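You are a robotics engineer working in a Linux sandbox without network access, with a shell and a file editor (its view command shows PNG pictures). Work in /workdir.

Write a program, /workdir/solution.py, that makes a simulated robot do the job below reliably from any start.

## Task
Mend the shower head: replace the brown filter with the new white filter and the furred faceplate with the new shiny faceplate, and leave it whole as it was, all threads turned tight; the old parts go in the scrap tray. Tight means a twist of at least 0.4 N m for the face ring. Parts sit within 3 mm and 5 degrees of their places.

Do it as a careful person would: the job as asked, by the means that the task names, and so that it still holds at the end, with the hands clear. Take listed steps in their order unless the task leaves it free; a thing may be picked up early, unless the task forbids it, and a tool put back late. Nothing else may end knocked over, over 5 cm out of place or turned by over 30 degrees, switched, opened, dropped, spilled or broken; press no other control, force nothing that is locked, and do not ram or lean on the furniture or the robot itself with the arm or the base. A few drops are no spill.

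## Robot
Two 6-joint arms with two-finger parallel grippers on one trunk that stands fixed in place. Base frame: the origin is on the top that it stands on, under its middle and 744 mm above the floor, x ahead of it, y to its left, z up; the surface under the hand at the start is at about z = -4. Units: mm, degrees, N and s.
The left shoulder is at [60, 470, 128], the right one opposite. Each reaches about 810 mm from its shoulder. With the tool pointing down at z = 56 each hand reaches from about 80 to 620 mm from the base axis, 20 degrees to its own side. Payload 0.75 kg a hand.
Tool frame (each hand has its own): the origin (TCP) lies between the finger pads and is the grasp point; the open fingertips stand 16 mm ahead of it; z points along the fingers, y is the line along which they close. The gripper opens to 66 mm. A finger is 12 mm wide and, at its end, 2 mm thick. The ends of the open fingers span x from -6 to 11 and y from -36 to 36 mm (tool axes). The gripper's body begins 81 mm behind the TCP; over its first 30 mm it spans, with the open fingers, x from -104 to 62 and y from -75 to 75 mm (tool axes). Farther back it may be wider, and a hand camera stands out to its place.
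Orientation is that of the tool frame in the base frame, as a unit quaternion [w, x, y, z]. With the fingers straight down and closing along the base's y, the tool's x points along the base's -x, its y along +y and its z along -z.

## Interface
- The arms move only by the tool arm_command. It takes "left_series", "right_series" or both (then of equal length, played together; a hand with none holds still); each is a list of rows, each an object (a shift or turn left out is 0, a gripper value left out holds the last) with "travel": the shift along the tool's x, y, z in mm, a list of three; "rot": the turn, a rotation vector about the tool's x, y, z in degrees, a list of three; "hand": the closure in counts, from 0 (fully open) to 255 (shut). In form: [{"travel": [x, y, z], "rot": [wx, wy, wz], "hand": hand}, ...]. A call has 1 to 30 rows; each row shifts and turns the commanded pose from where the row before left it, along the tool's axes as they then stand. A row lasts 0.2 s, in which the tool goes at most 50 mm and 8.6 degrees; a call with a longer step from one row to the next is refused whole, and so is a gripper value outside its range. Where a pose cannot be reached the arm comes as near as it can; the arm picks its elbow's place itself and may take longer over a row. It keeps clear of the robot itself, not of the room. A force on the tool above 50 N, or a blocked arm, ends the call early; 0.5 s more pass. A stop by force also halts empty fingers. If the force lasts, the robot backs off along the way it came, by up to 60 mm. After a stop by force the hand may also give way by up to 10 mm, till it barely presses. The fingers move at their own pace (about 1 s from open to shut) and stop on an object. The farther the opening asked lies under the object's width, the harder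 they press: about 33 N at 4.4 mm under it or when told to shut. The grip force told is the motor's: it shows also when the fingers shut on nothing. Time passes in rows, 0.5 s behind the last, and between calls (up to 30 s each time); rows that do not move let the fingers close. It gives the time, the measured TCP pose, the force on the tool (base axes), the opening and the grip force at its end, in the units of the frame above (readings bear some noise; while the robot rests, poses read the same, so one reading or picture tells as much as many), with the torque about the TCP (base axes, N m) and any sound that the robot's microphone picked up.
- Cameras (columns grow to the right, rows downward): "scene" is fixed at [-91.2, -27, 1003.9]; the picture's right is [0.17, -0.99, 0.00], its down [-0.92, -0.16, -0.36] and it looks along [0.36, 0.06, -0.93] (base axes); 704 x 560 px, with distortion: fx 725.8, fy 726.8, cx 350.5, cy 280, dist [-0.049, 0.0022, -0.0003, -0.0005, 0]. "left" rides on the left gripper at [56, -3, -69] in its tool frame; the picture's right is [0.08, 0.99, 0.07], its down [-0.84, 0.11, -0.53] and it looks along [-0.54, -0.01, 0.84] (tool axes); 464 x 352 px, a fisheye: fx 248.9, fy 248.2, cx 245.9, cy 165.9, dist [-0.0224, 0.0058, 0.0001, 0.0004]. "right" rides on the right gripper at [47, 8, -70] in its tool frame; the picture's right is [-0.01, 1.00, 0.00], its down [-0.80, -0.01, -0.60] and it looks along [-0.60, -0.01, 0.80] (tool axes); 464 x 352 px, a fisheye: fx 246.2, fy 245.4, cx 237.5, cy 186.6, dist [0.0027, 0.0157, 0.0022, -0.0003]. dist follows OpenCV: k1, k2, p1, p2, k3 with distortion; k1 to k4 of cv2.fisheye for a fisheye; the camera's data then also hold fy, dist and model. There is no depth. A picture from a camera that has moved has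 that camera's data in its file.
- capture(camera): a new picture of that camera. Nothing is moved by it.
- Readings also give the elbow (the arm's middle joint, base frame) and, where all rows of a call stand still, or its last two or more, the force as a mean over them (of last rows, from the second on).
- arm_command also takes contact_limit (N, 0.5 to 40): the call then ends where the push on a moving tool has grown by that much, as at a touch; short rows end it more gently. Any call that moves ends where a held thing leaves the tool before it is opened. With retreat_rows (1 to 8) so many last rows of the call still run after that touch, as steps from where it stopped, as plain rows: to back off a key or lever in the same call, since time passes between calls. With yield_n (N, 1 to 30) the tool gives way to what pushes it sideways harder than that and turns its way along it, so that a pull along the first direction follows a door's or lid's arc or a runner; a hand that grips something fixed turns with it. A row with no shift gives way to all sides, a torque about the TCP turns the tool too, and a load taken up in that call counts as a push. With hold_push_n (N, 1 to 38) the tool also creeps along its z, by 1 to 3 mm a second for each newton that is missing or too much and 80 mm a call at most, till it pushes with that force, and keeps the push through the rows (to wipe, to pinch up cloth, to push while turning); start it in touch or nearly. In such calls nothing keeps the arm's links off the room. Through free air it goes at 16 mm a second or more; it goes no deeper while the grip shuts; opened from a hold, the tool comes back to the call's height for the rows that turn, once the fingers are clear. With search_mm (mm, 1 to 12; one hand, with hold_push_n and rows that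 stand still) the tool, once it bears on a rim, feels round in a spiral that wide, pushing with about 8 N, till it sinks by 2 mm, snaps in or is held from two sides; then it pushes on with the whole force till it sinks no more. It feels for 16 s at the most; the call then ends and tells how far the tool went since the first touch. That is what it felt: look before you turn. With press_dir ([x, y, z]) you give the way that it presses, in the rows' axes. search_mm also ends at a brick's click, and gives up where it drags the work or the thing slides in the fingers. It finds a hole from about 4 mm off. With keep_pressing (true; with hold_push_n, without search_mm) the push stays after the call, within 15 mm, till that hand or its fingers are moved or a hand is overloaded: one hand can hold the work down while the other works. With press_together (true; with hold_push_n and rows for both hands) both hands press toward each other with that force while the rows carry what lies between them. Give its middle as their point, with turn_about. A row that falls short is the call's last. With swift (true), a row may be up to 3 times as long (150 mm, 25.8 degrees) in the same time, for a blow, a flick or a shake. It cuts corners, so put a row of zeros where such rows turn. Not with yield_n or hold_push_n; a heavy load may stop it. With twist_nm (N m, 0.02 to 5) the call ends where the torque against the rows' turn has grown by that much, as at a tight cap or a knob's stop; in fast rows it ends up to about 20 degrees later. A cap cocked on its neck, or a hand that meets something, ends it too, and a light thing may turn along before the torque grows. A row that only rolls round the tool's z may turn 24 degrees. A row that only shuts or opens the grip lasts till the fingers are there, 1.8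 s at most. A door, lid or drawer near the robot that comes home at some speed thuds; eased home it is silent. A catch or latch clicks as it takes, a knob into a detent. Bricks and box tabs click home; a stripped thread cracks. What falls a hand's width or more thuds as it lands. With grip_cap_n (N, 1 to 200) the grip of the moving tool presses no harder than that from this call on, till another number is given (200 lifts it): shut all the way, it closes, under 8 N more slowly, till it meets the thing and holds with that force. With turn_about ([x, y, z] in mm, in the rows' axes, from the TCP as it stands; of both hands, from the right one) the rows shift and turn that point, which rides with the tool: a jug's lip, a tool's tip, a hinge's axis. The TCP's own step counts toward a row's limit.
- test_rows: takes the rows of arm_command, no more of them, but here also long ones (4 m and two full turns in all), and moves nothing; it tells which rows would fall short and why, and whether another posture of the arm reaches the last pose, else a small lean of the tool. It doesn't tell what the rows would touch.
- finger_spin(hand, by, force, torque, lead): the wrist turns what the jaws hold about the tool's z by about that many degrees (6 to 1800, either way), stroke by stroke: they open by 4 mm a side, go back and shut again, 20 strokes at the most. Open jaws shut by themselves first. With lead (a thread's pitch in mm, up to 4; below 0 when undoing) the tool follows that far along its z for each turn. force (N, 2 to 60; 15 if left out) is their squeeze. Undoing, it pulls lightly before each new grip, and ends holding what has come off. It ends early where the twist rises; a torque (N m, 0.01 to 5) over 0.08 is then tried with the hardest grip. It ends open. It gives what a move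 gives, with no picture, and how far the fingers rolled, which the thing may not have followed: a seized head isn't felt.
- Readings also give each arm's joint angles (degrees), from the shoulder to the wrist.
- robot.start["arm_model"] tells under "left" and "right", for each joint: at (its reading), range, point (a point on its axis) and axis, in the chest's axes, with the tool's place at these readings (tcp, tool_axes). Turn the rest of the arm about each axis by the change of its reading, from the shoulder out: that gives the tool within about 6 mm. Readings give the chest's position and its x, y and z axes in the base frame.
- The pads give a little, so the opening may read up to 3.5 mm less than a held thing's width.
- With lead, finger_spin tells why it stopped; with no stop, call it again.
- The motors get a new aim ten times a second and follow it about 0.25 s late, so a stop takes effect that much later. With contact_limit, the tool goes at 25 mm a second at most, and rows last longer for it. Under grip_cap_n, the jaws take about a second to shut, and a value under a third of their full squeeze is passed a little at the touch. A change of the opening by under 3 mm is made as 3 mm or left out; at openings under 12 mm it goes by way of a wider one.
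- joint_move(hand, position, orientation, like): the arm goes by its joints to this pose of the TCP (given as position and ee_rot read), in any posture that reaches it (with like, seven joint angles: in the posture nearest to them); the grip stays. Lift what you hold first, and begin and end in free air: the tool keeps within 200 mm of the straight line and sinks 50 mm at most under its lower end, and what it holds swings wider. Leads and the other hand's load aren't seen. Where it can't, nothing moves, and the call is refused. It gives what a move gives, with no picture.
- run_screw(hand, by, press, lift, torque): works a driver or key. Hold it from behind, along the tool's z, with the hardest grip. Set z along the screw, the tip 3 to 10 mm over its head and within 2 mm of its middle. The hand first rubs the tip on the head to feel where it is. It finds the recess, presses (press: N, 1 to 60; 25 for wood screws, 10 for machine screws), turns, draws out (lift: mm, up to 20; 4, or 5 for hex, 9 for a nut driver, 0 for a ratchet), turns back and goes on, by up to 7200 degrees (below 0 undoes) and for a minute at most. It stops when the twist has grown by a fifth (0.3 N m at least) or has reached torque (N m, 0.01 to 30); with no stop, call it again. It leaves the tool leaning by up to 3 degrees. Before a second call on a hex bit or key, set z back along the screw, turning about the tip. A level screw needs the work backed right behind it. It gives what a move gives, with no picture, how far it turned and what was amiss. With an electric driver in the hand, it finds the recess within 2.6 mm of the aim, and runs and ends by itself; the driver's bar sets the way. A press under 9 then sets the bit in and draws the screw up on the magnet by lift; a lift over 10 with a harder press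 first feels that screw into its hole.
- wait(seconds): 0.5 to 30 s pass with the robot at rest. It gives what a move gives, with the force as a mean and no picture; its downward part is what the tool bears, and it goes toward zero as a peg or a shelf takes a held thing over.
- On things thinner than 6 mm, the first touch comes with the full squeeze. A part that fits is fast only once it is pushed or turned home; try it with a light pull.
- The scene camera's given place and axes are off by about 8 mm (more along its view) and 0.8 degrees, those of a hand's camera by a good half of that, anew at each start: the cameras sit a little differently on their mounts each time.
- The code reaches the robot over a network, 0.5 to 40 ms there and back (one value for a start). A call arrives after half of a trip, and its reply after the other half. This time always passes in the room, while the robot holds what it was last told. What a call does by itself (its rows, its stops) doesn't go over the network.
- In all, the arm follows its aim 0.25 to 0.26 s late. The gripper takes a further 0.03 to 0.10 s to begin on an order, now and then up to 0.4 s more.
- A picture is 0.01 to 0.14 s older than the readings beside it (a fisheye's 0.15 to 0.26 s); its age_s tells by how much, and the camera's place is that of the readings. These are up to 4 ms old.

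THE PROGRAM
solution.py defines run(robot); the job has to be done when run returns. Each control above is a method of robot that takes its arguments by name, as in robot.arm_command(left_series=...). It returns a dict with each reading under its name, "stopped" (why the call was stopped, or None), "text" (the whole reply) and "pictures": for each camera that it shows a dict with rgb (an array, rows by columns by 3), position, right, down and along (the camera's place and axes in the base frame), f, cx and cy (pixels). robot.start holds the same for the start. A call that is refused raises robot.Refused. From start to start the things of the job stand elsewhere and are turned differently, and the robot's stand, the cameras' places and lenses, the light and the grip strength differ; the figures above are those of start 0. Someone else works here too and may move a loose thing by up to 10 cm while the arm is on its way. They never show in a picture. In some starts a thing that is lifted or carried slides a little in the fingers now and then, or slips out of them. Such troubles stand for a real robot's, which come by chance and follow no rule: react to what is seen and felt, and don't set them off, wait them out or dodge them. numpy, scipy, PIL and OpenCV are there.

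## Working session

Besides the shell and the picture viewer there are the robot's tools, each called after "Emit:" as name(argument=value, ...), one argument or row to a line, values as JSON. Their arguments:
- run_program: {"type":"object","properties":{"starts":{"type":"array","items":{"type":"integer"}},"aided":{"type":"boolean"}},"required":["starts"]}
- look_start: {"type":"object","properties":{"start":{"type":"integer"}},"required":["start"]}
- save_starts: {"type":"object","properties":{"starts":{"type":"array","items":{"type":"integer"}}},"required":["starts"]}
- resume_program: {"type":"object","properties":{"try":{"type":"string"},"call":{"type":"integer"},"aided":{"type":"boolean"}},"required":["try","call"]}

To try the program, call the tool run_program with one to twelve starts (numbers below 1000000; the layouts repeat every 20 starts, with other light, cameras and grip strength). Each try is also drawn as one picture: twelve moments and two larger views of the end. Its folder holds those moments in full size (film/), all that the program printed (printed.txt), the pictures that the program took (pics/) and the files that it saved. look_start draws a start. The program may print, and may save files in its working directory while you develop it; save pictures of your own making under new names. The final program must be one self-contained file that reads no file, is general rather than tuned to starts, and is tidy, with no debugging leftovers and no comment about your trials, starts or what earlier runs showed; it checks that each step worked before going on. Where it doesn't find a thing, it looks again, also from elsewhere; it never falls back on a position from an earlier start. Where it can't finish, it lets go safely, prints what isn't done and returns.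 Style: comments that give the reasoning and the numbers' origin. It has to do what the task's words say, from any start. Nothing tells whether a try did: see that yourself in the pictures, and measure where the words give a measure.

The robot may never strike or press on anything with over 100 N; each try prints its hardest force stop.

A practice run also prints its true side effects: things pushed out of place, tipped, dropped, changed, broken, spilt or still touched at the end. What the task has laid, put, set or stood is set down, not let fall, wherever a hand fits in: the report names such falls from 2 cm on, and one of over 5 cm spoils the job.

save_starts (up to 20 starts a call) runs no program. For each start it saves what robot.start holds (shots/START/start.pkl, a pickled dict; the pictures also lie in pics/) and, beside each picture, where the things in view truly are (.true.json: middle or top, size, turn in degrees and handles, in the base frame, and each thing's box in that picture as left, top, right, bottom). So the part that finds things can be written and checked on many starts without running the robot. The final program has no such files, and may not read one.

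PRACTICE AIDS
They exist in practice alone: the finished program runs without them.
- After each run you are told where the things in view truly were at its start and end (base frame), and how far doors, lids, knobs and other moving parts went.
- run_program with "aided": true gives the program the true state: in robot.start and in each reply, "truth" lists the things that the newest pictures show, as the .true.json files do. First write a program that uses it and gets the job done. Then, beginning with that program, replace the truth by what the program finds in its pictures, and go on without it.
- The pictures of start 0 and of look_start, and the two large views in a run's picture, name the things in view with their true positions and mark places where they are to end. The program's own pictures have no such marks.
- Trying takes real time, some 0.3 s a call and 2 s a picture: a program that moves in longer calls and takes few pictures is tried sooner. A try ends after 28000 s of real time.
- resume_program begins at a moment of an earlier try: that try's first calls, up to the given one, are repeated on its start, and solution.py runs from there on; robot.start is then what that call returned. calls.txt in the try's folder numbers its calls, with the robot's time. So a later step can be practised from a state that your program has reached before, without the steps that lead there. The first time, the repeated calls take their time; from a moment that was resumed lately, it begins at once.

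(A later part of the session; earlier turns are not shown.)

Emit:
run_program(
  starts=[500,501,502,503,504,505,506,507,508,509],
)

```text
start 500: the program ran to its end; ended at 1028 s after 476 calls; force stops 0; side effects: none; picture: runs/072_start500/film.png
truly, at the start (base frame, mm): white filter middle [301.0, -115.0, 22.0], turned -47.0 degrees; shiny faceplate middle [103.0, -8.0, 6.0], turned 15.0 degrees; face ring middle [278.0, 55.0, 85.0], turned -96.0 degrees; furred faceplate middle [278.0, 55.0, 96.0], turned -96.0 degrees; scrap top [134.0, 196.0, 0.0], turned -113.0 degrees; leaflet middle [515.0, -61.0, 124.0], turned -92.0 degrees; shower head body middle [278.0, 55.0, 45.0], turned -96.0 degrees; scrap tray middle [134.0, 196.0, 10.0], turned -113.0 degrees
truly, at the end (base frame, mm): shiny faceplate middle [278.0, 55.0, 96.0], turned -38.0 degrees; face ring middle [278.0, 55.0, 85.0], turned 9.0 degrees; brown filter middle [118.0, 164.0, 26.0], turned -99.0 degrees; furred faceplate middle [147.0, 228.0, 10.0], turned -143.0 degrees; scrap top [134.0, 196.0, 0.0], turned -113.0 degrees; scrap tray middle [134.0, 196.0, 10.0], turned -113.0 degrees; shower head body middle [278.0, 55.0, 45.0], turned -99.0 degrees; leaflet middle [515.0, -61.0, 124.0], turned -92.0 degrees
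The white filter sits 1.3 mm from its place.
The face ring took a twist of 0.82 N m.
The shower head is mended.

start 501: the program ran to its end; ended at 925 s after 424 calls; force stops 0; side effects: none; picture: runs/072_start501/film.png
truly, at the start (base frame, mm): white filter middle [258.0, -183.0, 16.0], turned -73.0 degrees; shiny faceplate middle [276.0, -79.0, 0.0], turned 134.0 degrees; face ring middle [183.0, -72.0, 76.0], turned -86.0 degrees; furred faceplate middle [183.0, -72.0, 86.0], turned -86.0 degrees; scrap top [216.0, 146.0, -5.0], turned -90.0 degrees; leaflet middle [435.0, -48.0, 123.0], turned -90.0 degrees; scrap tray middle [216.0, 146.0, 6.0], turned -90.0 degrees; shower head body middle [183.0, -72.0, 38.0], turned -86.0 degrees
truly, at the end (base frame, mm): shiny faceplate middle [183.0, -72.0, 86.0], turned -160.0 degrees; face ring middle [183.0, -72.0, 76.0], turned -124.0 degrees; brown filter middle [217.0, 109.0, 20.0], turned -62.0 degrees; furred faceplate middle [217.0, 179.0, 4.0], turned -88.0 degrees; scrap top [216.0, 146.0, -5.0], turned -90.0 degrees; scrap tray middle [216.0, 146.0, 6.0], turned -90.0 degrees; shower head body middle [183.0, -72.0, 38.0], turned -89.0 degrees; leaflet middle [435.0, -48.0, 123.0], turned -90.0 degrees
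The white filter sits 0.6 mm from its place.
The face ring took a twist of 0.79 N m.
The shower head is mended.

start 502: the program ran to its end; ended at 891 s after 446 calls; force stops 0; side effects: none; picture: runs/072_start502/film.png
truly, at the start (base frame, mm): white filter middle [226.0, -263.0, 18.0], turned 164.0 degrees; shiny faceplate middle [170.0, -346.0, 2.0], turned 48.0 degrees; face ring middle [223.0, -14.0, 81.0], turned -87.0 degrees; furred faceplate middle [223.0, -14.0, 91.0], turned -87.0 degrees; scrap top [75.0, 242.0, -4.0], turned -102.0 degrees; leaflet middle [428.0, -42.0, 124.0], turned -99.0 degrees; shower head body middle [223.0, -14.0, 41.0], turned -87.0 degrees
truly, at the end (base frame, mm): shiny faceplate middle [223.0, -14.0, 91.0], turned 63.0 degrees; face ring middle [223.0, -14.0, 81.0], turned 140.0 degrees; brown filter middle [67.0, 200.0, 22.0], turned -102.0 degrees; furred faceplate middle [85.0, 276.0, 6.0], turned -96.0 degrees; scrap top [75.0, 241.0, -4.0], turned -102.0 degrees; scrap tray middle [75.0, 241.0, 6.0], turned -102.0 degrees; leaflet middle [428.0, -42.0, 124.0], turned -99.0 degrees; shower head body middle [223.0, -14.0, 41.0], turned -90.0 degrees
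The white filter sits 0.9 mm from its place.
The face ring took a twist of 0.77 N m.
The shower head is mended.

start 503: the program ran to its end; ended at 952 s after 446 calls; force stops 0; side effects: none; picture: runs/072_start503/film.png
truly, at the start (base frame, mm): white filter middle [233.0, -111.0, 28.0], turned -14.0 degrees; shiny faceplate middle [208.0, -194.0, 10.0], turned -124.0 degrees; face ring middle [322.0, 56.0, 94.0], turned -98.0 degrees; furred faceplate middle [322.0, 56.0, 106.0], turned -98.0 degrees; scrap top [213.0, 215.0, 4.0], turned -126.0 degrees; leaflet middle [514.0, -49.0, 130.0], turned -93.0 degrees; shower head body middle [322.0, 56.0, 52.0], turned -98.0 degrees; scrap tray middle [213.0, 215.0, 14.0], turned -126.0 degrees
truly, at the end (base frame, mm): shiny faceplate middle [322.0, 57.0, 106.0], turned -130.0 degrees; face ring middle [322.0, 56.0, 94.0], turned 161.0 degrees; brown filter middle [193.0, 184.0, 32.0], turned -84.0 degrees; furred faceplate middle [235.0, 241.0, 14.0], turned -140.0 degrees; scrap top [214.0, 214.0, 4.0], turned -126.0 degrees; scrap tray middle [214.0, 214.0, 14.0], turned -126.0 degrees; shower head body middle [322.0, 56.0, 52.0], turned -101.0 degrees; leaflet middle [514.0, -49.0, 130.0], turned -93.0 degrees
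The white filter sits 0.9 mm from its place.
The face ring took a twist of 0.73 N m.
The shower head is mended.

start 504: the program ran to its end; ended at 953 s after 444 calls; force stops 0; side effects: none; picture: runs/072_start504/film.png
truly, at the start (base frame, mm): white filter middle [326.0, -212.0, 17.0], turned -136.0 degrees; shiny faceplate middle [241.0, 31.0, 1.0], turned 150.0 degrees; face ring middle [348.0, 50.0, 80.0], turned -87.0 degrees; furred faceplate middle [348.0, 50.0, 91.0], turned -87.0 degrees; scrap top [228.0, 256.0, -4.0], turned -70.0 degrees; shower head body middle [348.0, 50.0, 40.0], turned -87.0 degrees; scrap tray middle [228.0, 256.0, 6.0], turned -70.0 degrees; leaflet middle [583.0, 70.0, 134.0], turned -88.0 degrees
truly, at the end (base frame, mm): shiny faceplate middle [348.0, 50.0, 91.0], turned 118.0 degrees; face ring middle [348.0, 50.0, 80.0], turned 138.0 degrees; brown filter middle [243.0, 220.0, 22.0], turned -52.0 degrees; furred faceplate middle [218.0, 290.0, 5.0], turned -100.0 degrees; scrap top [229.0, 256.0, -4.0], turned -70.0 degrees; scrap tray middle [229.0, 256.0, 6.0], turned -70.0 degrees; shower head body middle [348.0, 50.0, 40.0], turned -90.0 degrees
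The white filter sits 1.2 mm from its place.
The face ring took a twist of 0.75 N m.
The shower head is mended.

start 505: the program ran to its end; ended at 1042 s after 478 calls; force stops 0; side effects: none; picture: runs/072_start505/film.png
truly, at the start (base frame, mm): white filter middle [258.0, -190.0, 25.0], turned -99.0 degrees; shiny faceplate middle [118.0, -45.0, 7.0], turned 39.0 degrees; face ring middle [217.0, -36.0, 93.0], turned -85.0 degrees; furred faceplate middle [217.0, -36.0, 104.0], turned -85.0 degrees; scrap top [190.0, 259.0, 1.0], turned -128.0 degrees; leaflet middle [472.0, 68.0, 137.0], turned -74.0 degrees; shower head body middle [217.0, -36.0, 49.0], turned -85.0 degrees; scrap tray middle [190.0, 259.0, 11.0], turned -128.0 degrees
truly, at the end (base frame, mm): shiny faceplate middle [217.0, -36.0, 104.0], turned -4.0 degrees; face ring middle [217.0, -36.0, 93.0], turned 46.0 degrees; brown filter middle [169.0, 229.0, 29.0], turned -75.0 degrees; furred faceplate middle [213.0, 285.0, 11.0], turned -141.0 degrees; scrap tray middle [190.0, 258.0, 11.0], turned -128.0 degrees; leaflet middle [472.0, 68.0, 137.0], turned -74.0 degrees; shower head body middle [217.0, -36.0, 49.0], turned -88.0 degrees
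The white filter sits 0.6 mm from its place.
The face ring took a twist of 0.76 N m.
The shower head is mended.

start 506: the program ran to its end; ended at 951 s after 451 calls; force stops 0; side effects: none; picture: runs/072_start506/film.png
truly, at the start (base frame, mm): white filter middle [187.0, -263.0, 19.0], turned 57.0 degrees; shiny faceplate middle [190.0, 55.0, 2.0], turned 179.0 degrees; face ring middle [310.0, 56.0, 81.0], turned -98.0 degrees; furred faceplate middle [310.0, 56.0, 91.0], turned -98.0 degrees; scrap top [270.0, 304.0, -3.0], turned -97.0 degrees; leaflet middle [476.0, -71.0, 128.0], turned -91.0 degrees; shower head body middle [310.0, 56.0, 41.0], turned -98.0 degrees; scrap tray middle [270.0, 304.0, 6.0], turned -97.0 degrees
truly, at the end (base frame, mm): shiny faceplate middle [310.0, 56.0, 91.0], turned 158.0 degrees; face ring middle [310.0, 56.0, 81.0], turned 177.0 degrees; brown filter middle [266.0, 268.0, 23.0], turned -62.0 degrees; furred faceplate middle [275.0, 341.0, 6.0], turned -128.0 degrees; scrap top [271.0, 304.0, -3.0], turned -97.0 degrees; scrap tray middle [271.0, 304.0, 6.0], turned -97.0 degrees; shower head body middle [310.0, 56.0, 41.0], turned -101.0 degrees; leaflet middle [476.0, -71.0, 128.0], turned -91.0 degrees
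The white filter sits 0.9 mm from its place.
The face ring took a twist of 0.74 N m.
The shower head is mended.

start 507: the program ran to its end; ended at 1431 s after 605 calls; force stops 0; side effects: none; picture: runs/072_start507/film.png
truly, at the start (base frame, mm): white filter middle [170.0, -283.0, 22.0], turned -7.0 degrees; shiny faceplate middle [125.0, -9.0, 6.0], turned 65.0 degrees; face ring middle [222.0, -30.0, 85.0], turned -96.0 degrees; furred faceplate middle [222.0, -30.0, 96.0], turned -96.0 degrees; scrap top [139.0, 192.0, 1.0], turned -115.0 degrees; leaflet middle [425.0, -73.0, 134.0], turned -86.0 degrees; shower head body middle [222.0, -30.0, 45.0], turned -96.0 degrees; scrap tray middle [139.0, 192.0, 11.0], turned -115.0 degrees
truly, at the end (base frame, mm): white filter middle [144.0, -358.0, 22.0], turned -12.0 degrees; shiny faceplate middle [125.0, -9.0, 6.0], turned 65.0 degrees; face ring middle [158.0, -159.0, 4.0], turned -35.0 degrees; brown filter middle [124.0, 160.0, 27.0], turned -99.0 degrees; furred faceplate middle [154.0, 224.0, 10.0], turned -140.0 degrees; scrap tray middle [139.0, 192.0, 11.0], turned -115.0 degrees; leaflet middle [425.0, -73.0, 134.0], turned -86.0 degrees; shower head body middle [222.0, -30.0, 45.0], turned -94.0 degrees
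Could not fit the white filter: the white filter is not where it was
Could not fit the white filter: the white filter is nowhere to be seen
Could not fit the white filter: the white filter is nowhere to be seen
Could not fit the white filter: the white filter is nowhere to be seen
Could not fit the white filter: the white filter is nowhere to be seen
Not done: fit the white filter; fit the shiny faceplate; screw the face ring tight; take the hands away

start 508: the program ran to its end; ended at 930 s after 441 calls; force stops 0; side effects: none; picture: runs/072_start508/film.png
truly, at the start (base frame, mm): white filter middle [96.0, 6.0, 22.0], turned -99.0 degrees; shiny faceplate middle [108.0, -262.0, 5.0], turned 129.0 degrees; face ring middle [241.0, -11.0, 88.0], turned -103.0 degrees; furred faceplate middle [241.0, -11.0, 100.0], turned -103.0 degrees; scrap top [269.0, 243.0, -2.0], turned -136.0 degrees; shower head body middle [241.0, -11.0, 46.0], turned -103.0 degrees; leaflet middle [496.0, -155.0, 120.0], turned -93.0 degrees; scrap tray middle [269.0, 243.0, 8.0], turned -136.0 degrees
truly, at the end (base frame, mm): white filter middle [241.0, -11.0, 76.0], turned -41.0 degrees; shiny faceplate middle [241.0, -11.0, 100.0], turned 114.0 degrees; face ring middle [241.0, -11.0, 88.0], turned -97.0 degrees; brown filter middle [250.0, 218.0, 26.0], turned -83.0 degrees; furred faceplate middle [297.0, 264.0, 8.0], turned -11.0 degrees; scrap top [271.0, 241.0, -2.0], turned -136.0 degrees; scrap tray middle [271.0, 241.0, 8.0], turned -136.0 degrees; leaflet middle [496.0, -155.0, 120.0], turned -93.0 degrees; shower head body middle [241.0, -11.0, 46.0], turned -106.0 degrees
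The white filter sits 0.8 mm from its place.
The face ring took a twist of 0.78 N m.
The shower head is mended.

start 509: the program ran to its end; ended at 949 s after 454 calls; force stops 0; side effects: none; picture: runs/072_start509/film.png
truly, at the start (base frame, mm): white filter middle [300.0, -112.0, 28.0], turned 27.0 degrees; shiny faceplate middle [334.0, -219.0, 10.0], turned 86.0 degrees; face ring middle [292.0, 12.0, 97.0], turned -88.0 degrees; furred faceplate middle [292.0, 12.0, 109.0], turned -88.0 degrees; scrap top [184.0, 282.0, 4.0], turned -67.0 degrees; shower head body middle [292.0, 12.0, 53.0], turned -88.0 degrees; leaflet middle [502.0, 122.0, 128.0], turned -103.0 degrees; scrap tray middle [184.0, 282.0, 14.0], turned -67.0 degrees
truly, at the end (base frame, mm): shiny faceplate middle [293.0, 12.0, 109.0], turned 102.0 degrees; face ring middle [292.0, 12.0, 98.0], turned -104.0 degrees; brown filter middle [201.0, 244.0, 32.0], turned -49.0 degrees; furred faceplate middle [170.0, 320.0, 14.0], turned -89.0 degrees; scrap top [184.0, 282.0, 4.0], turned -67.0 degrees; scrap tray middle [184.0, 282.0, 14.0], turned -67.0 degrees; leaflet middle [502.0, 122.0, 128.0], turned -103.0 degrees; shower head body middle [292.0, 12.0, 53.0], turned -91.0 degrees
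Could not fit the white filter: the white filter is not where it was
The white filter sits 0.8 mm from its place.
The face ring took a twist of 0.73 N m.
The shower head is mended.
```

```bash
cd /workdir && ls runs/072_start507/pics | grep png | tr '\n' ' '; ls src dev; wc -l src/*; grep -n "^def \|^class \|^    def " solution.py
```

```text
000_left.png 000_right.png 000_scene.png 006_left.png 007_right.png 008_scene.png 010_right.png 013_right.png 015_right.png 018_right.png 020_right.png 024_right.png 027_right.png 031_right.png 034_right.png 038_right.png 043_left.png 045_left.png 048_left.png 050_left.png 054_left.png 057_left.png 061_left.png 063_left.png 068_left.png 071_scene.png 072_scene.png 073_scene.png 075_left.png 078_scene.png 081_right.png 085_scene.png 088_right.png 094_right.png 096_right.png 098_right.png 113_right.png 130_right.png 139_right.png 148_right.png 159_right.png 165_right.png 167_right.png 175_right.png 180_left.png 182_left.png 184_left.png 193_left.png 194_left.png 196_left.png 197_left.png 206_left.png 212_right.png 222_left.png 224_left.png 226_left.png 246_left.png 247_left.png 249_left.png 250_left.png 258_left.png 268_right.png 270_scene.png 273_right.png 277_right.png 279_right.png 293_right.png 295_scene.png 297_right.png 300_left.png 303_right.png 306_left.png 310_right.png 313_left.png 316_right.png 319_left.png 323_right.png 326_left.png 328_scene.png 330_right.png 333_left.png 336_left.png 340_right.png 344_left.png 347_left.png 351_right.png 354_left.png 357_left.png 362_right.png 365_left.png 368_right.png 372_left.png 375_left.png 386_right.png 388_scene.png 390_right.png 393_left.png 396_right.png 399_left.png 402_right.png 405_left.png 409_right.png 412_left.png 415_right.png 418_left.png 420_scene.png 422_right.png 425_left.png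 428_left.png 432_right.png 435_left.png 438_left.png 443_left.png 447_right.png 450_left.png 453_left.png 457_right.png 461_left.png 464_right.png 467_left.png 470_left.png 482_right.png 484_scene.png 486_right.png 489_left.png 492_right.png 495_left.png 498_right.png 501_left.png 504_right.png 508_left.png 511_right.png 514_left.png 516_scene.png 518_right.png 521_left.png 524_left.png 528_right.png 531_left.png 534_left.png 538_right.png 542_left.png 545_left.png 549_left.png 553_right.png 556_left.png 559_right.png 563_left.png 566_left.png 577_right.png 579_scene.png 581_right.png 584_left.png 587_right.png 590_left.png 593_right.png 596_left.png 599_right.png 602_left.png 606_right.png 609_left.png 611_scene.png 613_right.png 616_left.png 619_left.png 623_right.png 626_left.png 629_right.png 632_left.png 635_left.png 639_right.png 643_left.png 646_right.png 649_left.png 652_left.png dev:
aid.py
base.py
bore.py
calls.py
crop.py
doc.py
e1.py
e10.py
e11.py
e12.py
e13.py
e14.py
e15.py
e16.py
e2.py
e3.py
e4.py
e5.py
e6.py
e7.py
e8.py
e9.py
ed.py
ends.py
final.py
fit0.py
fit1.py
fit2.py
fit3.py
fit_0000_face_ring.jpg
fit_0000_shiny_faceplate.jpg
fit_0000_white_filter.jpg
fits.py
fp.py
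fp2.py
headtest.py
hull.npy
hull.py
joints.py
kin.py
lib.py
logw.py
mont.py
mounts.pkl
moved.py
moved2.py
names.py
notrue.py
off.py
p4_old.py
rectest.py
res.py
sag.py
same.py
scale.py
show.py
slides.py
solution_v1.py
solution_v2.py
solution_v3.py
solution_v4.py
solution_v5.py
stiff.py
t1.py
t2.py
t_fr.py
t_ly.py
t_oh.py
t_pl.py
t_rec.py
t_sp.py
t_tip.py
tonetest.py
tq.py
vis0.py

src:
p0.py
p1.py
p2.py
p3.py
p4.py
p5.py
    83 src/p0.py
   321 src/p1.py
   489 src/p2.py
    77 src/p3.py
   506 src/p4.py
   597 src/p5.py
  2073 total
33:def rot(vector):
38:def rotvec(matrix):
43:def frame(axes=np.eye(3), origin=(0, 0, 0)):
49:def shift(vector):
53:def nudge(six):
58:def apply(pose, points):
62:def apart(goal, pose):
67:def unit(vector):
71:def bearing(vector):
76:def tilt(pose):
81:def eased(count):
89:def camera_pose(data):
94:def sample(image, pixels, how=cv2.INTER_CUBIC):
99:def ramp(value, zero, one):
113:class Picture:
116:    def __init__(self, data):
154:    def pixels(self, points):
172:    def project(self, points):
176:    def shows(self, pixels):
181:    def plan_view(self, image, z):
186:    def shadow(self, cloud):
195:    def mask_fingers(self, tool, width):
204:    def dark_spots(self, near, within, radius):
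216:    def edges(self, pixels, normals, tones, reach):
243:def circle(radius, z, count, centre=(0, 0)):
250:class Drum(NamedTuple):
259:    def raised(self, height):
262:    def outline(self, eye):
279:    def hides(self, points, eye, margin):
288:class Bore(NamedTuple):
297:    def outline(self, eye):
308:    def hides(self, points, eye, margin):
312:class Slab(NamedTuple):
320:    def outline(self, eye):
329:    def hides(self, points, eye, margin):
333:class Shape:
336:    def __init__(self, *pieces, enough=0.5):
340:    def under(self, other, height):
344:    def hides(self, points, eye):
347:    def outline(self, eye):
363:    def match(self, picture, placed, reach, covered):
376:class Fingers(Shape):
381:    def __init__(self, width):
384:    def outline(self, eye):
393:class Perforated(Shape):
399:    def match(self, picture, placed, reach, covered):
425:class Sighting(NamedTuple):
433:    def score(self):
438:def fit(picture, shape, guess, size, spread, reach=8, cover=(), axes=np.eye(3)):
448:    def posed(x):
451:    def covered(points):
457:    def misses(x):
501:def disc_mean(view, outer, inner=-1):
509:def peaks(score, least):
518:def largest_patch(mask):
523:def spot_heads(picture, table):
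531:def red_cells(picture, table):
536:def spot_tray(picture, table):
545:def spot_leaflet(picture, table):
557:    def at_front(yaw):
575:class Trouble(Exception):
579:class Arm:
593:    def __init__(self, robot, side):
613:    def chain(self, q):
624:    def forward(self, q):
627:    def inverse(self, goal, seed):
639:    def solve(self, goal, bend=26):
656:    def stance(self, position, lean=0.0, turn=0.0):
661:    def within_reach(self, pose):
670:    def read(self, reply):
683:    def q(self):
687:    def pose(self):
690:    def lag(self):
695:    def lead(self, q, sense):
700:    def strain(self, q, force):
704:    def regain_command(self):
716:    def play(self, poses, opening=None, rest=2, **options):
742:    def follow(self, path, free=True, boost=0.0, newtons=0.0):
760:    def swing(self, q_goal):
774:    def trace(self, poses, **options):
783:    def glide(self, goal, step=6, **options):
791:    def settle(self, goal, across=0.5, height=1.0):
819:    def feel_down(self, goal, slack):
829:    def push_down(self, goal):
839:    def correct(self, offset):
843:    def press(self, newtons, aside=0.0):
850:    def roll(self, degrees, pace, lead=0.0, twist=None):
869:    def grip(self, opening, **options):
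874:    def shut(self):
879:    def look(self):
893:def box_cloud(low, high):
900:def drum_cloud(radius, low, high):
913:def hand_cloud(opening):
929:class Part:
940:    def __init__(self, name, shape, tone, diameter, tips, seat=0.0, overlap=0.0, waist=0.0, mark=0.0, cant=0.0):
952:    def matches(self, seen):
957:def quarters(pose):
962:def aslant(pose):
970:class Bench:
973:    def __init__(self, robot):
991:    def table(self):
995:    def seat(self, part):
999:    def middle(self, part, pose):
1002:    def resting(self, part, spot, turns=0, heading=0.0):
1008:    def over_head(self, pose):
1011:    def in_tray(self, point):
1014:    def by_nearness(self, position):
1017:    def cloud(self, parts):
1024:    def travel(self, arm, goal, alone=True):
1052:    def park(self, arm):
1058:    def grasp(self, arm, part, pose, lean, turn):
1072:    def span(self, part, in_hand):
1076:    def opening(self, part, in_hand):
1080:    def rise(self, part):
1084:    def room(self, part, pose, *more):
1090:    def best_grasp(self, arm, part, pose, lean, *more, by_ends=False):
1114:    def plan(self, part, target, arms=None, leans=(0, 10, 20, -15, 30, 40)):
1130:    def free_spots(self, arm, part):
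1144:    def find_camera(self, arm):
1156:    def adjust(self):
1185:    def sight_head(self, arm):
1206:    def calibrate(self, arm):
1222:    def scene(self):
1227:    def overviews(self):
1237:    def look(self, arm):
1253:    def cover(self, part):
1258:    def sight(self, picture, part, guess, spread, reach, **options):
1272:    def see(self, picture, part, guesses, spread=(8, 8, 0.7, 0.3, 0.3, 0.1), reach=13, **options):
1283:    def best_of(self, picture, part, guesses):
1300:    def see_on_head(self, picture, part):
1314:    def spots(self, picture, part, least=FAINT):
1322:    def recognise(self, picture, part, spot):
1338:    def look_at(self, part, pose, side=0):
1357:    def inspect(self, part, rough):
1378:    def search(self, part):
1388:    def find(self, part):
1396:    def note_tray(self, found):
1404:    def find_tray(self):
1420:    def find_head(self):
1430:    def survey(self):
1461:class Repair(Bench):
1468:    def reach_round(self, arm, part, tool, alone=True):
1494:    def close_on(self, arm, part):
1507:    def pick(self, arm, part, tool):
1515:    def see_load(self, arm):
1526:    def aim(self, arm, tool, target):
1532:    def let_go(self, arm):
1539:    def lower(self, arm, tool):
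1548:    def set_down(self, arm, tool, target):
1562:    def check_tray(self, picture):
1575:    def carry(self, part, spot, heading):
1582:    def move_toward(self, arm, part):
1589:    def fetch(self, part, target, **choice):
1608:    def tipping_place(self, part):
1629:    def stand_up(self, part):
1670:    def slide_on(self, part, target):
1695:    def sits(self, part, within):
1700:    def seen_seated(self, arm, part, within):
1711:    def check_seated(self, arm, part, within):
1718:    def ring_arm(self):
1721:    def grip_ring(self, turn):
1738:    def ring_comes_free(self, arm):
1753:    def take_ring_off(self):
1773:    def place_aside(self, arm, part):
1781:    def tighten(self, arm, idle):
1795:    def hook_ring_on(self, arm):
1830:    def screw_ring_on(self):
1854:    def tray_spot(self, part):
1861:    def scrap(self, part):
1874:    def plan_pull(self):
1890:    def hold_body(self, arm, tool):
1908:    def pull_filter(self):
1936:    def withdraw(self, arm):
1947:    def fit_filter(self):
1967:    def fit_plate(self):
1978:    def recover(self):
2002:    def attempt(self, name, step):
2015:    def mend(self):
2029:def run(robot):
```

View /workdir/runs/072_start507/film.png

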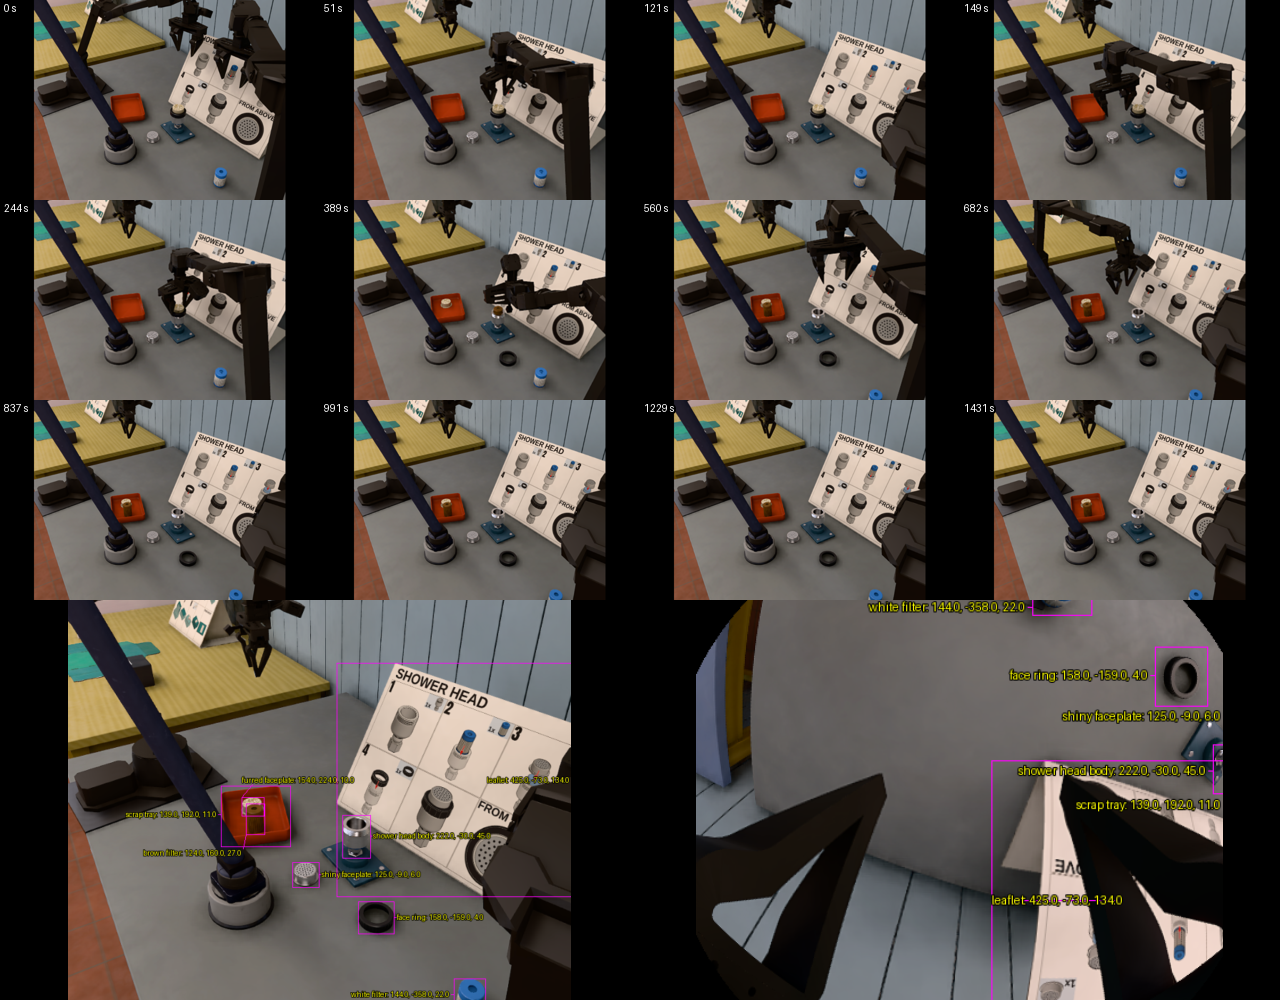

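```bash
cd /workdir && cat src/p4.py
```

```text
# ======== The work place


class Bench:
    """What is known of where things are, how it is found out, and how the hands get about among them."""

    def __init__(self, robot):
        self.robot = robot
        self.left, self.right = self.arms = [Arm(robot, side) for side in ("left", "right")]
        self.head = Part("shower head", STAND, "navy", 50, 72)
        # The ring is held by its upper half: held lower, it clings to a finger when they open.
        self.ring = Part("face ring", RING, "black", 56.9, 7, RING_SEAT, 29.2, 8.5, 8)
        self.old_plate = Part("furred faceplate", OLD_PLATE, "cream", 41.6, 8, RIM, 14.2, 1.5, 10, 12)
        self.new_plate = Part("shiny faceplate", NEW_PLATE, "speckled", 41.6, 8, RIM, 14.2, 1.5, 10, 12)
        self.old_filter = Part("brown filter", OLD_FILTER, "brown", 34, 45, FILTER_SEAT, 40.2, 27, 27)
        self.new_filter = Part("white filter", NEW_FILTER, "blue", 34, 44, FILTER_SEAT, 40.2, 27, 48)
        self.parts = [self.head, self.ring, self.old_plate, self.new_plate, self.old_filter, self.new_filter]
        self.size = 1.0  # the things' scale against their models
        self.sightings = []  # of the head, for the calibration
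        self.scene_error = np.zeros(3)  # by how much the scene camera misplaces things
        self.leaflet = self.tray_walls = np.zeros((0, 3))
        self.tray = self.tray_half = None

    @property
    def table(self):
        """Height of the top: as given, till the stand's foot has been measured."""
        return -4.0 if self.head.pose is None else self.head.pose[2, 3]

    def seat(self, part):
        """A part's pose when it is in its place on the head."""
        return self.head.pose @ shift(UP * part.seat * self.size)

    def middle(self, part, pose):
        return apply(pose, UP * part.shape.height * self.size / 2)

    def resting(self, part, spot, turns=0, heading=0.0):
        """Pose of a part that rests with its middle over spot, so many quarter turns from upright."""
        pose = frame(rot(UP * heading) @ rot([0, 90 * turns + part.cant * (turns == 1), 0]))
        lowest = apply(pose, part.cloud * self.size)[:, 2].min()
        return shift(spot - [*self.middle(part, pose)[:2], lowest]) @ pose

    def over_head(self, pose):
        return norm(pose[:2, 3] - self.head.pose[:2, 3]) < 30

    def in_tray(self, point):
        return (np.abs(apply(inv(self.tray), point)[:2]) < self.tray_half).all()

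    def by_nearness(self, position):
        return sorted(self.arms, key=lambda arm: norm(arm.shoulder - position))

    def cloud(self, parts):
        """Points on the fixed obstacles and on these parts."""
        return np.vstack([MAST, ARM_FEET, self.leaflet, self.tray_walls]
                         + [apply(part.pose, part.cloud * self.size) for part in parts if part.pose is not None])

    # ---- Moving about

    def travel(self, arm, goal, alone=True):
        """Bring the hand over goal, high above all things. Unless told otherwise, the other arm makes way first."""
        if alone:
            self.park(self.left if arm is self.right else self.right)
        # The head is 114 mm tall; the fingertips, or what hangs below them, pass 24 mm over it.
        cruise = self.table + (114 + (arm.load.tips if arm.load else 0)) * self.size + 40
        room, hand = cKDTree(self.cloud([])), hand_cloud(arm.width)
        if arm.load:
            hand = np.vstack([hand, apply(arm.load.in_hand, arm.load.cloud * self.size)])

        def over(pose, height):
            return arm.within_reach(shift(UP * max(height - pose[2, 3], 0)) @ pose)

        def clear(height):
            way = np.linspace(over(arm.pose, height) if arm.pose[2, 3] < height - 8 else arm.q, over(goal, height), 20)
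            gaps = [room.query(apply(arm.forward(q), hand), distance_upper_bound=30)[0].min() for q in way]
            if min(gaps) < 30: LOG('  way', height, np.array(gaps)[[0, -1]], min(gaps))  # dev
            return min(gaps) > min(20, gaps[0] - 5, gaps[-1] - 5)

        # The leaflet is taller. Where the way comes within 20 mm of it, and nearer than at its ends, go higher.
        height = next(filter(clear, cruise + np.array([0, 50, 100])), cruise + 150)
        if arm.pose[2, 3] < height - 8:
            arm.glide(arm.forward(over(arm.pose, height)), step=15)
        q = over(goal, height)
        if norm(apart(arm.forward(q), arm.pose)) > 9:
            arm.swing(q)
        if height > max(cruise, goal[2, 3]):
            arm.glide(arm.forward(over(goal, cruise)), step=15)

    def park(self, arm):
        """Take the hand to its own side, out of the scene camera's view of the work."""
        rest = arm.stance(np.array([290, arm.shoulder[1] * 0.85, 240]))
        if norm(apart(rest, arm.pose)) > 25:
            self.travel(arm, rest, alone=False)

    def grasp(self, arm, part, pose, lean, turn):
        """The tool's pose for holding a part that has this pose."""
        if quarters(pose):
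            # With the middle of the pads, 5 mm from their ends, so that the hand can lean without meeting the top.
            return arm.stance(apply(pose, UP * part.waist * self.size), lean, turn) @ shift([-2, 0, -11])
        point = apply(pose, UP * part.tips * self.size)
        if part is self.head:
            return arm.stance(point, lean, turn) @ shift([0, 0, -6])
        # A leaning hand keeps the lower corner of its fingertips (x from -6 to 11) at about the same height, and is
        # set over so that the pads still lie across the part's axis.
        slope = np.sin(np.radians(lean))
        corner = max(11 * slope, -6 * slope) - 8 * slope ** 2
        return arm.stance(point + UP * corner, lean, turn) @ shift([-8 * slope, 0, -16])

    def span(self, part, in_hand):
        """A part's greatest width along the line in which the fingers close."""
        return (part.shape.height if abs(in_hand[1, 2]) > 0.7 else 2 * part.radius) * self.size

    def opening(self, part, in_hand):
        """An opening that leaves 9 mm on each side of a part, as far as the gripper allows."""
        return min(66, self.span(part, in_hand) + 18)

    def rise(self, part):
        """How far a part rises off its seat till it is clear."""
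        return part.overlap * self.size + 6

    def room(self, part, pose, *more):
        """The obstacles to a hand that holds a part at this pose. On the head, the head itself is none."""
        others = [other for other in self.parts if other is not part and other.pose is not None
                  and not (self.over_head(pose) and self.over_head(other.pose))]
        return cKDTree(np.vstack([self.cloud(others), *more]))

    def best_grasp(self, arm, part, pose, lean, *more, by_ends=False):
        """Cost and tool pose of the best way to hold a part at this pose with this lean; (inf, None) if there is none.

        Turning the wrist costs, and so does coming near to things. The clouds' points are about 10 mm apart, so a gap
        of 8 mm between them may be a touch. A part that lies aslant is taken across its axis, or by its ends.
        """
        room, hand = self.room(part, pose, *more), None
        turns = sorted(range(-160, 161, 10), key=abs)
        if aslant(pose):
            along = (bearing(pose[:3, 2]) - bearing(apply(pose, UP * part.waist) - arm.shoulder) + 90 * by_ends) % 180
            turns = along, along - 180
        best = np.inf, None
        for turn in turns:
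            effort = abs(turn) / 15 * (1 + abs(lean) / 20)
            if effort < best[0]:
                tool = self.grasp(arm, part, pose, lean, turn)
                hand = hand_cloud(self.opening(part, inv(tool) @ pose)) if hand is None else hand
                ends = tool, shift(UP * self.rise(part)) @ tool
                gap = min(room.query(apply(end, hand), distance_upper_bound=23)[0].min() for end in ends)
                cost = effort + max(0, 23 - gap) ** 2 / 4
                if gap > 8 and cost < best[0] and all(arm.solve(end) is not None for end in ends):
                    best = cost, tool
        return best

    def plan(self, part, target, arms=None, leans=(0, 10, 20, -15, 30, 40)):
        """The arm, and its tool's poses at both ends, for carrying a part to target; or None.

        The hand leans alike at both ends, so the part is not tipped. Upright hands are preferred.
        """
        best = np.inf, None
        long_and_lying = part.long and quarters(part.pose) == 1
        for by_ends, lean, arm in product({False, long_and_lying}, leans, arms or self.by_nearness(target[:3, 3])):
            effort = abs(lean) / 3 + (lean / 10) ** 2 + 15 * by_ends
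            if effort < best[0]:
                (take_cost, take), (give_cost, give) = (self.best_grasp(arm, part, pose, lean, by_ends=by_ends)
                                                        for pose in (part.pose, target))
                if effort + take_cost + give_cost < best[0]:
                    best = effort + take_cost + give_cost, (arm, take, give)
        if best[1]: LOG('plan', part.name, best[0], best[1][0].side, 180 - tilt(best[1][1]))  # dev
        return best[1]

    def free_spots(self, arm, part):
        """Places to put a part down, the best first: with 85 mm of room for the hand, and near the head."""
        room, spots = cKDTree(self.cloud([other for other in self.parts if other is not part])), []
        for x in range(100, 400, 20):
            for y in range(-400, 401, 20):
                spot = np.array([x, y, self.table])
                gap = min(room.query(spot + UP * 15)[0], room.query(spot + UP * 110)[0] - 20)
                if not self.in_tray(spot) and 230 < norm(spot - arm.shoulder) < 540:
                    way = norm(spot - self.head.pose[:3, 3]) + 0.3 * norm(spot - arm.shoulder)
                    spots.append((way + 10 * max(0, 85 - gap), x, y))
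        return [np.array([x, y, self.table]) for _, x, y in sorted(spots)]

    # ---- Calibration

    def find_camera(self, arm):
        """Find where the camera sits on its hand, from the fingertips. Before a dark ground, try from elsewhere."""
        for turn in (30, -30, -60, 0):
            picture = arm.look()
            picture.blind[3:-3, 3:-3] = 0
            seen = fit(picture, Fingers(arm.width), arm.pose, 1, [4, 4, 4, 0.25, 0.25, 0.25], reach=30)
            LOG('fingers', arm.side, seen.share, apart(seen.pose, arm.pose)[:3]); KEEP('fingers')
            if seen.share > 0.75:
                arm.mount = inv(seen.pose) @ picture.pose
                return
            self.travel(arm, arm.stance(arm.pose[:3, 3] * [1, 1, 0], -10, turn))
        raise Trouble(f"the {arm.side} hand's camera does not make out its fingers")

    def adjust(self):
        """Fit the joints' offsets, the cameras' slants, the head's pose and the things' size to all sightings.

        Each miss is divided by what is to be expected of it, and a stray sighting gets little weight. A camera is
        slanted about the fingertips, whose place in its picture is known.
        """
        def unpack(x):
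            mounts = [shift(UP * 16) @ frame(rot([*slant, 0])) @ shift(UP * -16) @ arm.mount
                      for arm, slant in zip(self.arms, x[17:].reshape(2, 2))]
            return x[:12].reshape(2, 6), mounts, frame(rot(UP * x[15]), x[12:15]), x[16] / 100

        def misses(x):
            biases, mounts, head, size = unpack(x)
            rows = []
            for arm, motors, seen in self.sightings:
                i = self.arms.index(arm)
                tool = arm.forward(motors + biases[i])
                by_sight = head @ inv(mounts[i] @ frame(seen[:3, :3], seen[:3, 3] * size))
                miss = apart(by_sight, tool) / [0.5, 0.5, 0.5, 0.15, 0.15, 0.2]
                rows += [miss / (1 + miss @ miss / 24) ** 0.25, (tool - arm.forward(motors))[:3, 3] / 20]
            priors = [(biases / [2, 1.5, 1.5, 4, 4, 4]).ravel(), [(size - 1) / 0.05], x[17:] / 0.15]
            return np.concatenate(rows + priors)

        x = np.r_[self.left.bias, self.right.bias, self.head.pose[:3, 3], bearing(self.head.pose[:3, 0]),
                  100 * self.size, np.zeros(4)]
        biases, mounts, self.head.pose, self.size = unpack(least_squares(misses, x, max_nfev=6).x)
        for arm, bias, mount in zip(self.arms, biases, mounts):
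            arm.bias, arm.mount = bias, mount

    def sight_head(self, arm):
        """Look for the whole head in a new picture and add it to the calibration; tells whether it was seen."""
        picture = arm.look()
        guesses = [self.head.pose] + [frame(rot(UP * yaw), spot) for spot in spot_heads(picture, self.table)[:2]
                                      for yaw in sorted(range(-84, 97, 12), key=abs)]
        best = Sighting(self.head.pose, 0, 0)
        for guess in guesses:
            seen = fit(picture, OLD_HEAD, guess, self.size, [20, 20, 20, 4, 4, 6], reach=30)
            if seen.count > 80 and seen.share > best.share:
                best = seen
                KEEP('head')
            if best.share > 0.85:
                break
        if best.share < 0.7:
            return False
        if not self.sightings:
            self.head.pose = frame(rot(UP * bearing(best.pose[:3, 0])), best.pose[:3, 3])
        relative = inv(picture.pose) @ best.pose
        self.sightings.append((arm, arm.motors, frame(relative[:3, :3], relative[:3, 3] / self.size)))
        self.adjust()
        return True

    def calibrate(self, arm):
        """Look at the head from nine poses that between them move all of the arm's joints."""
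        good = 0
        views = [(200, 20, 0, 0, 0), (175, 70, 50, 0, 0), (175, 70, -50, 0, 0), (165, 0, 0, 15, 0), (160, 0, 0, 0, 150),
                 (160, 0, 0, 0, 75), (160, 0, 0, 0, -75), (160, 0, 0, 0, -150), (150, 0, 0, 0, 0)]
        for height, back, side, lean, turn in views:
            foot = self.head.pose[:3, 3]
            out = unit((foot - arm.shoulder) * [1, 1, 0])
            view = foot + UP * height * self.size - back * out + side * np.cross(UP, out)
            self.travel(arm, arm.stance(view, lean, turn))
            good += self.sight_head(arm)
        LOG('calib', good, arm.bias, self.head.pose[:3, 3], '%.3f' % self.size)
        if good < 5:
            raise Trouble(f"the {arm.side} hand's camera does not make out the shower head")

    # ---- Looking

    def scene(self):
        picture = Picture(self.robot.capture(camera="scene")["pictures"]["scene"])
        picture.pose[:3, 3] -= self.scene_error
        return picture

    def overviews(self):
        """Pictures in which to search: the scene camera's, then the hands' from all over the top."""
        for arm in self.arms:
            self.park(arm)
        yield self.scene()
        for y, x in ((300, 280), (130, 300), (130, 190), (0, 290), (0, 190)):
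            for arm in self.arms[::-1]:
                self.travel(arm, arm.stance(np.array([x, y * np.sign(arm.shoulder[1]), 280])))
                yield arm.look()

    def look(self, arm):
        """A picture from a hand.

        Over the head, the stand shows how far the arm's calibration is off in this posture and with this load, and
        that is put right.
        """
        picture = arm.look()
        if self.over_head(arm.pose):
            spread = 1, 1, 0.7, 0.15, 0.15, 0.5
            seen = fit(picture, STAND, self.head.pose, self.size, spread, 5, self.cover(self.head))
            offset = apply(self.head.pose, UP * RIM) - apply(seen.pose, UP * RIM)
            if norm(offset) > 0.9 and seen.share > 0.7: LOG('   stand', seen.share, seen.count, offset); KEEP('stand')  # dev
            if seen.share > 0.75 and seen.count > 40:
                arm.correct(offset)
                picture.pose = arm.pose @ arm.mount
        return picture

    def cover(self, part):
        """Shapes and poses of all that may hide some of this part."""
        return ([(other.shape, other.pose) for other in self.parts if other is not part and other.pose is not None]
                + [(arm.load.shape, arm.pose @ arm.load.in_hand) for arm in self.arms if arm.load not in (None, part)])

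    def sight(self, picture, part, guess, spread, reach, **options):
        """Fit a part to a picture. From a loose guess the outline can catch on wrong edges, so try around it too."""
        if spread[0] > 5 and quarters(guess) == 1:
            # On its side, it may have rolled and swung round.
            spread = 8, 8, 5, 3, 3, 10
        cover = self.cover(part)
        seen = first = fit(picture, part.shape, guess, self.size, spread, reach, cover, **options)
        if spread[0] > 5 and first.share < 0.7:
            for offset in circle(7, 0, 8)[0] + apart(first.pose, guess)[:3] * [1, 1, 0]:
                other = fit(picture, part.shape, shift(offset) @ guess, self.size, spread, 5, cover, **options)
                if other.score > 1.15 * seen.score and other.share > seen.share:
                    seen = other
        return seen

    def see(self, picture, part, guesses, spread=(8, 8, 0.7, 0.3, 0.3, 0.1), reach=13, **options):
        """The pose of a part that should be near one of the guesses, the likeliest first; or None."""
        best = Sighting(None, 0, 0)
        for guess in guesses:
            seen = self.sight(picture, part, guess, spread, reach, **options)
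            if part.matches(seen) and seen.score > 1.15 * best.score:
                best = seen
                LOG('  see', part.name, seen.share, seen.count, apart(seen.pose, guesses[0])); KEEP(part.name)
                if guess is guesses[0] and seen.share > 0.7:
                    break
        if not best.count: LOG('  unseen', part.name, seen.share); KEEP('no ' + part.name)  # dev
        return best.pose

    def best_of(self, picture, part, guesses):
        """The best sighting from guesses at how a part lies, each with its spread and its doubt.

        The freer a guess, the more easily it fits by chance. Its doubt is taken off its share to make up for that.
        """
        best = Sighting(None, 0.38, 0)
        shares = []  # dev
        for guess, spread, doubt in guesses:
            if best.share < 0.75:
                seen = self.sight(picture, part, guess, spread, 20 if spread[0] > 5 else 13)
                shares.append((doubt, round(seen.share, 2)))  # dev
                # Far down on its seat, a part has no room to be cocked.
                deep = self.over_head(seen.pose) and apart(seen.pose, self.seat(part))[2] < part.overlap / 3
                if aslant(guess) and (deep or not aslant(seen.pose)):
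                    continue
                if part.matches(seen) and seen.count > 25 and seen.share - doubt > best.share:
                    best = seen._replace(share=seen.share - doubt)
                    KEEP(part.name)
        LOG('  recognised', part.name, np.array(list(dict(sorted(shares)).values())), best.count, best.count and (self.middle(part, best.pose).round(), round(tilt(best.pose))))
        return best

    def see_on_head(self, picture, part):
        """The pose of a part on the head, be it seated, proud or cocked; or None."""
        seat, top = self.seat(part), shift(UP * part.overlap * self.size) @ self.seat(part)
        guesses = [(shift(UP * z) @ seat, (3, 3, 4, 2, 2, 0.1), 0) for z in (0, 8, 16, 28, 40)]
        guesses += [(shift(UP * z) @ top @ frame(rot(axis)), (5, 5, 5, 10, 10, 0.1), 0.1)
                    for axis in circle(20, 0, 6)[0] for z in (-5, -15)]
        pose = self.best_of(picture, part, guesses).pose
        if pose is None or isinstance(part.shape, Perforated):
            return pose
        # The body's bare rim has much the same outline as a part on it, so the colour has to agree as well.
        face = picture.project(apply(pose, circle(part.diameter / 2 - 4, part.shape.height, 24)[0] * self.size))
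        tint = np.median(sample(picture.tones[part.tone], face[None]))
        LOG('  tint', part.name, float(tint))
        return pose if tint > 0.3 else None

    def spots(self, picture, part, least=FAINT):
        """Rough places where a part may lie: patches of its tone and size that belong to nothing known."""
        known = picture.shadow(self.cloud([other for other in self.parts if other is not part]))
        view = picture.plan_view(picture.tones[part.tone] * (1 - known), self.table + 0.8 * part.shape.height)
        radius = part.diameter / 2
        score = disc_mean(view, radius) - 1.5 * disc_mean(view, radius + 30, radius + 16)
        return [spot + UP * self.table for spot in peaks(score * WORKTOP, least)]

    def recognise(self, picture, part, spot):
        """See how a part lies near spot: upright, upside down, leaning on something, or on its side."""
        eye = picture.pose[:3, 3]
        ray = spot + UP * 0.8 * part.shape.height - eye
        flat, leaning = (8, 8, 1.5, 0.7, 0.7, 0.1), (8, 8, 4, 10, 10, 0.1)
        guesses = [(self.resting(part, spot, turns), flat, 0.015 * turns) for turns in (0, 2)]
        # Only a flat part stays leaning; a long one falls over.
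        for pose, _, doubt in [] if part.long else guesses[:2]:
            guesses += [(frame(rot(axis), spot + UP * 10) @ shift(-spot) @ pose, leaning, doubt + 0.15)
                        for axis in circle(20, 0, 6)[0]]
        for heading in range(0, 360, 20):
            lying = self.resting(part, spot, 1, heading)
            mark = apply(lying, UP * part.mark * self.size)
            guesses.append((shift(eye + ray * (mark[2] - eye[2]) / ray[2] - mark) @ lying, flat, 0.18))
        return self.best_of(picture, part, guesses)

    def look_at(self, part, pose, side=0):
        """A picture from above a place where the part may be, or None where no hand gets there."""
        middle = self.middle(part, pose)
        room, hand = cKDTree(self.cloud([] if self.over_head(pose) else self.parts)), hand_cloud(66)
        for arm in self.by_nearness(middle):
            for turn in sorted(range(-150, 151, 15), key=lambda turn: abs(turn - side)):
                if self.over_head(pose):
                    tool = arm.stance(middle + UP * (self.table + 160 * self.size - middle[2]), 0, turn)
                else:
                    # The part comes 160 mm below the camera, into the middle of its picture.
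                    tool = arm.stance(middle, 0, turn) @ shift([70, 0, -160] - arm.mount[:3, 3])
                ends = tool, shift(UP * (self.table + 160 - tool[2, 3])) @ tool
                if all(arm.solve(end) is not None and room.query(apply(end, hand))[0].min() > 15 for end in ends):
                    arm.grip(66)
                    self.travel(arm, tool)
                    arm.glide(tool, step=15)
                    return self.look(arm)
        return None

    def inspect(self, part, rough):
        """The pose of a part near a rough place, from close by; or None.

        Unless it clearly stands upright, a second view from another side has to agree.
        """
        earlier = []
        for side in (0, 90, -90):
            picture, seen = self.look_at(part, shift(rough), side), Sighting(None, 0, 0)
            for spot in self.spots(picture, part) + [rough] if picture else []:
                if norm(spot - rough) < 60 and seen.share < 0.7:
                    seen = max(seen, self.recognise(picture, part, spot), key=lambda sighting: sighting.share)
            if seen.pose is None:
                break
            middle, axis = self.middle(part, seen.pose), seen.pose[:3, 2]
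            if (seen.share > 0.7 and tilt(seen.pose) < 5
                    or any(norm(middle - place) < 8 and axis @ direction > 0.9 for place, direction in earlier)):
                return seen.pose
            earlier.append((middle, axis))
            rough = np.r_[middle[:2], self.table]
        return None

    def search(self, part):
        """The pose of a part on the top. Faint signs of it are followed only when no view gives a plain one."""
        for least in (PLAIN, FAINT):
            for overview in self.overviews():
                for rough in self.spots(overview, part, least):
                    LOG('candidate', part.name, rough)
                    pose = self.inspect(part, rough)
                    if pose is not None:
                        return pose
        raise Trouble(f"the {part.name} is nowhere to be seen")

    def find(self, part):
        """Unless a part's pose is known, look for it: on the head, then all over the top."""
        if part.pose is None:
            picture = self.look_at(part, self.seat(part))
            part.pose = picture and self.see_on_head(picture, part)
        if part.pose is None:
            part.pose = self.search(part)

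    def note_tray(self, found):
        """Take over what spot_tray has found, if anything. The walls are 30 mm high."""
        if found:
            self.tray, self.tray_half = found
            box = box_cloud((*-self.tray_half, 0), (*self.tray_half, 30))
            self.tray_walls = apply(self.tray, box[(np.abs(box[:, :2]) == self.tray_half).any(1)])
            LOG('tray', self.tray[:2, 3], bearing(self.tray[:3, 0]), 2 * self.tray_half)
        return bool(found)

    def find_tray(self):
        """Find the tray, then measure it with a free hand, with its length across the picture so that it all shows."""
        for picture in self.overviews():
            if self.note_tray(spot_tray(picture, self.table)):
                middle = self.tray[:3, 3]
                arm = self.by_nearness(middle)[0]
                if arm.load:
                    return
                turn = (bearing(self.tray[:3, 0]) - bearing(middle - arm.shoulder)) % 180 - 90
                # A point in the upper half of the picture, clear of the fingers.
                ahead = apply(arm.mount, [0, -115, 335])
                self.travel(arm, arm.stance(middle, 0, turn) @ shift(-ahead))
                if self.note_tray(spot_tray(arm.look(), self.table)):
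                    return
        raise Trouble("the scrap tray is nowhere to be seen")

    def find_head(self):
        for picture in self.overviews():
            for spot in spot_heads(picture, self.table)[:1]:
                self.head.pose, self.sightings = shift(spot), []
                arm = self.by_nearness(spot)[0]
                self.travel(arm, arm.stance(spot + UP * 220))
                if self.sight_head(arm):
                    return
        raise Trouble("the shower head is nowhere to be seen")

    def survey(self):
        """Calibrate both arms and find all things. The loose ones are looked for again when their turn comes."""
        # The arm that is less stretched out goes aside first.
        for arm in sorted(self.arms, key=lambda arm: norm(arm.told[:3, 3] - arm.shoulder)):
            arm.regain_command()
            arm.grip(66)
            self.park(arm)
        for arm in self.arms:
            self.find_camera(arm)
        self.find_head()
        for arm in self.by_nearness(self.head.pose[:3, 3]):
            self.calibrate(arm)
        for part in (self.ring, self.old_plate, self.old_filter):
            part.pose = self.seat(part)
        # The head's place is now well known, so it shows the scene camera's error.
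        picture = next(self.overviews())
        for spot in spot_heads(picture, self.table)[:1]:
            if norm(spot - self.head.pose[:3, 3]) < 60:
                self.scene_error += spot - self.head.pose[:3, 3]
        picture = self.scene()
        picture.blind |= picture.shadow(apply(self.head.pose, drum_cloud(28, 0, 114) * self.size))
        leaflet = spot_leaflet(picture, self.table)
        self.leaflet = self.leaflet if leaflet is None else leaflet
        self.find_tray()
        for part in (self.new_filter, self.new_plate):
            part.pose = self.search(part)
```

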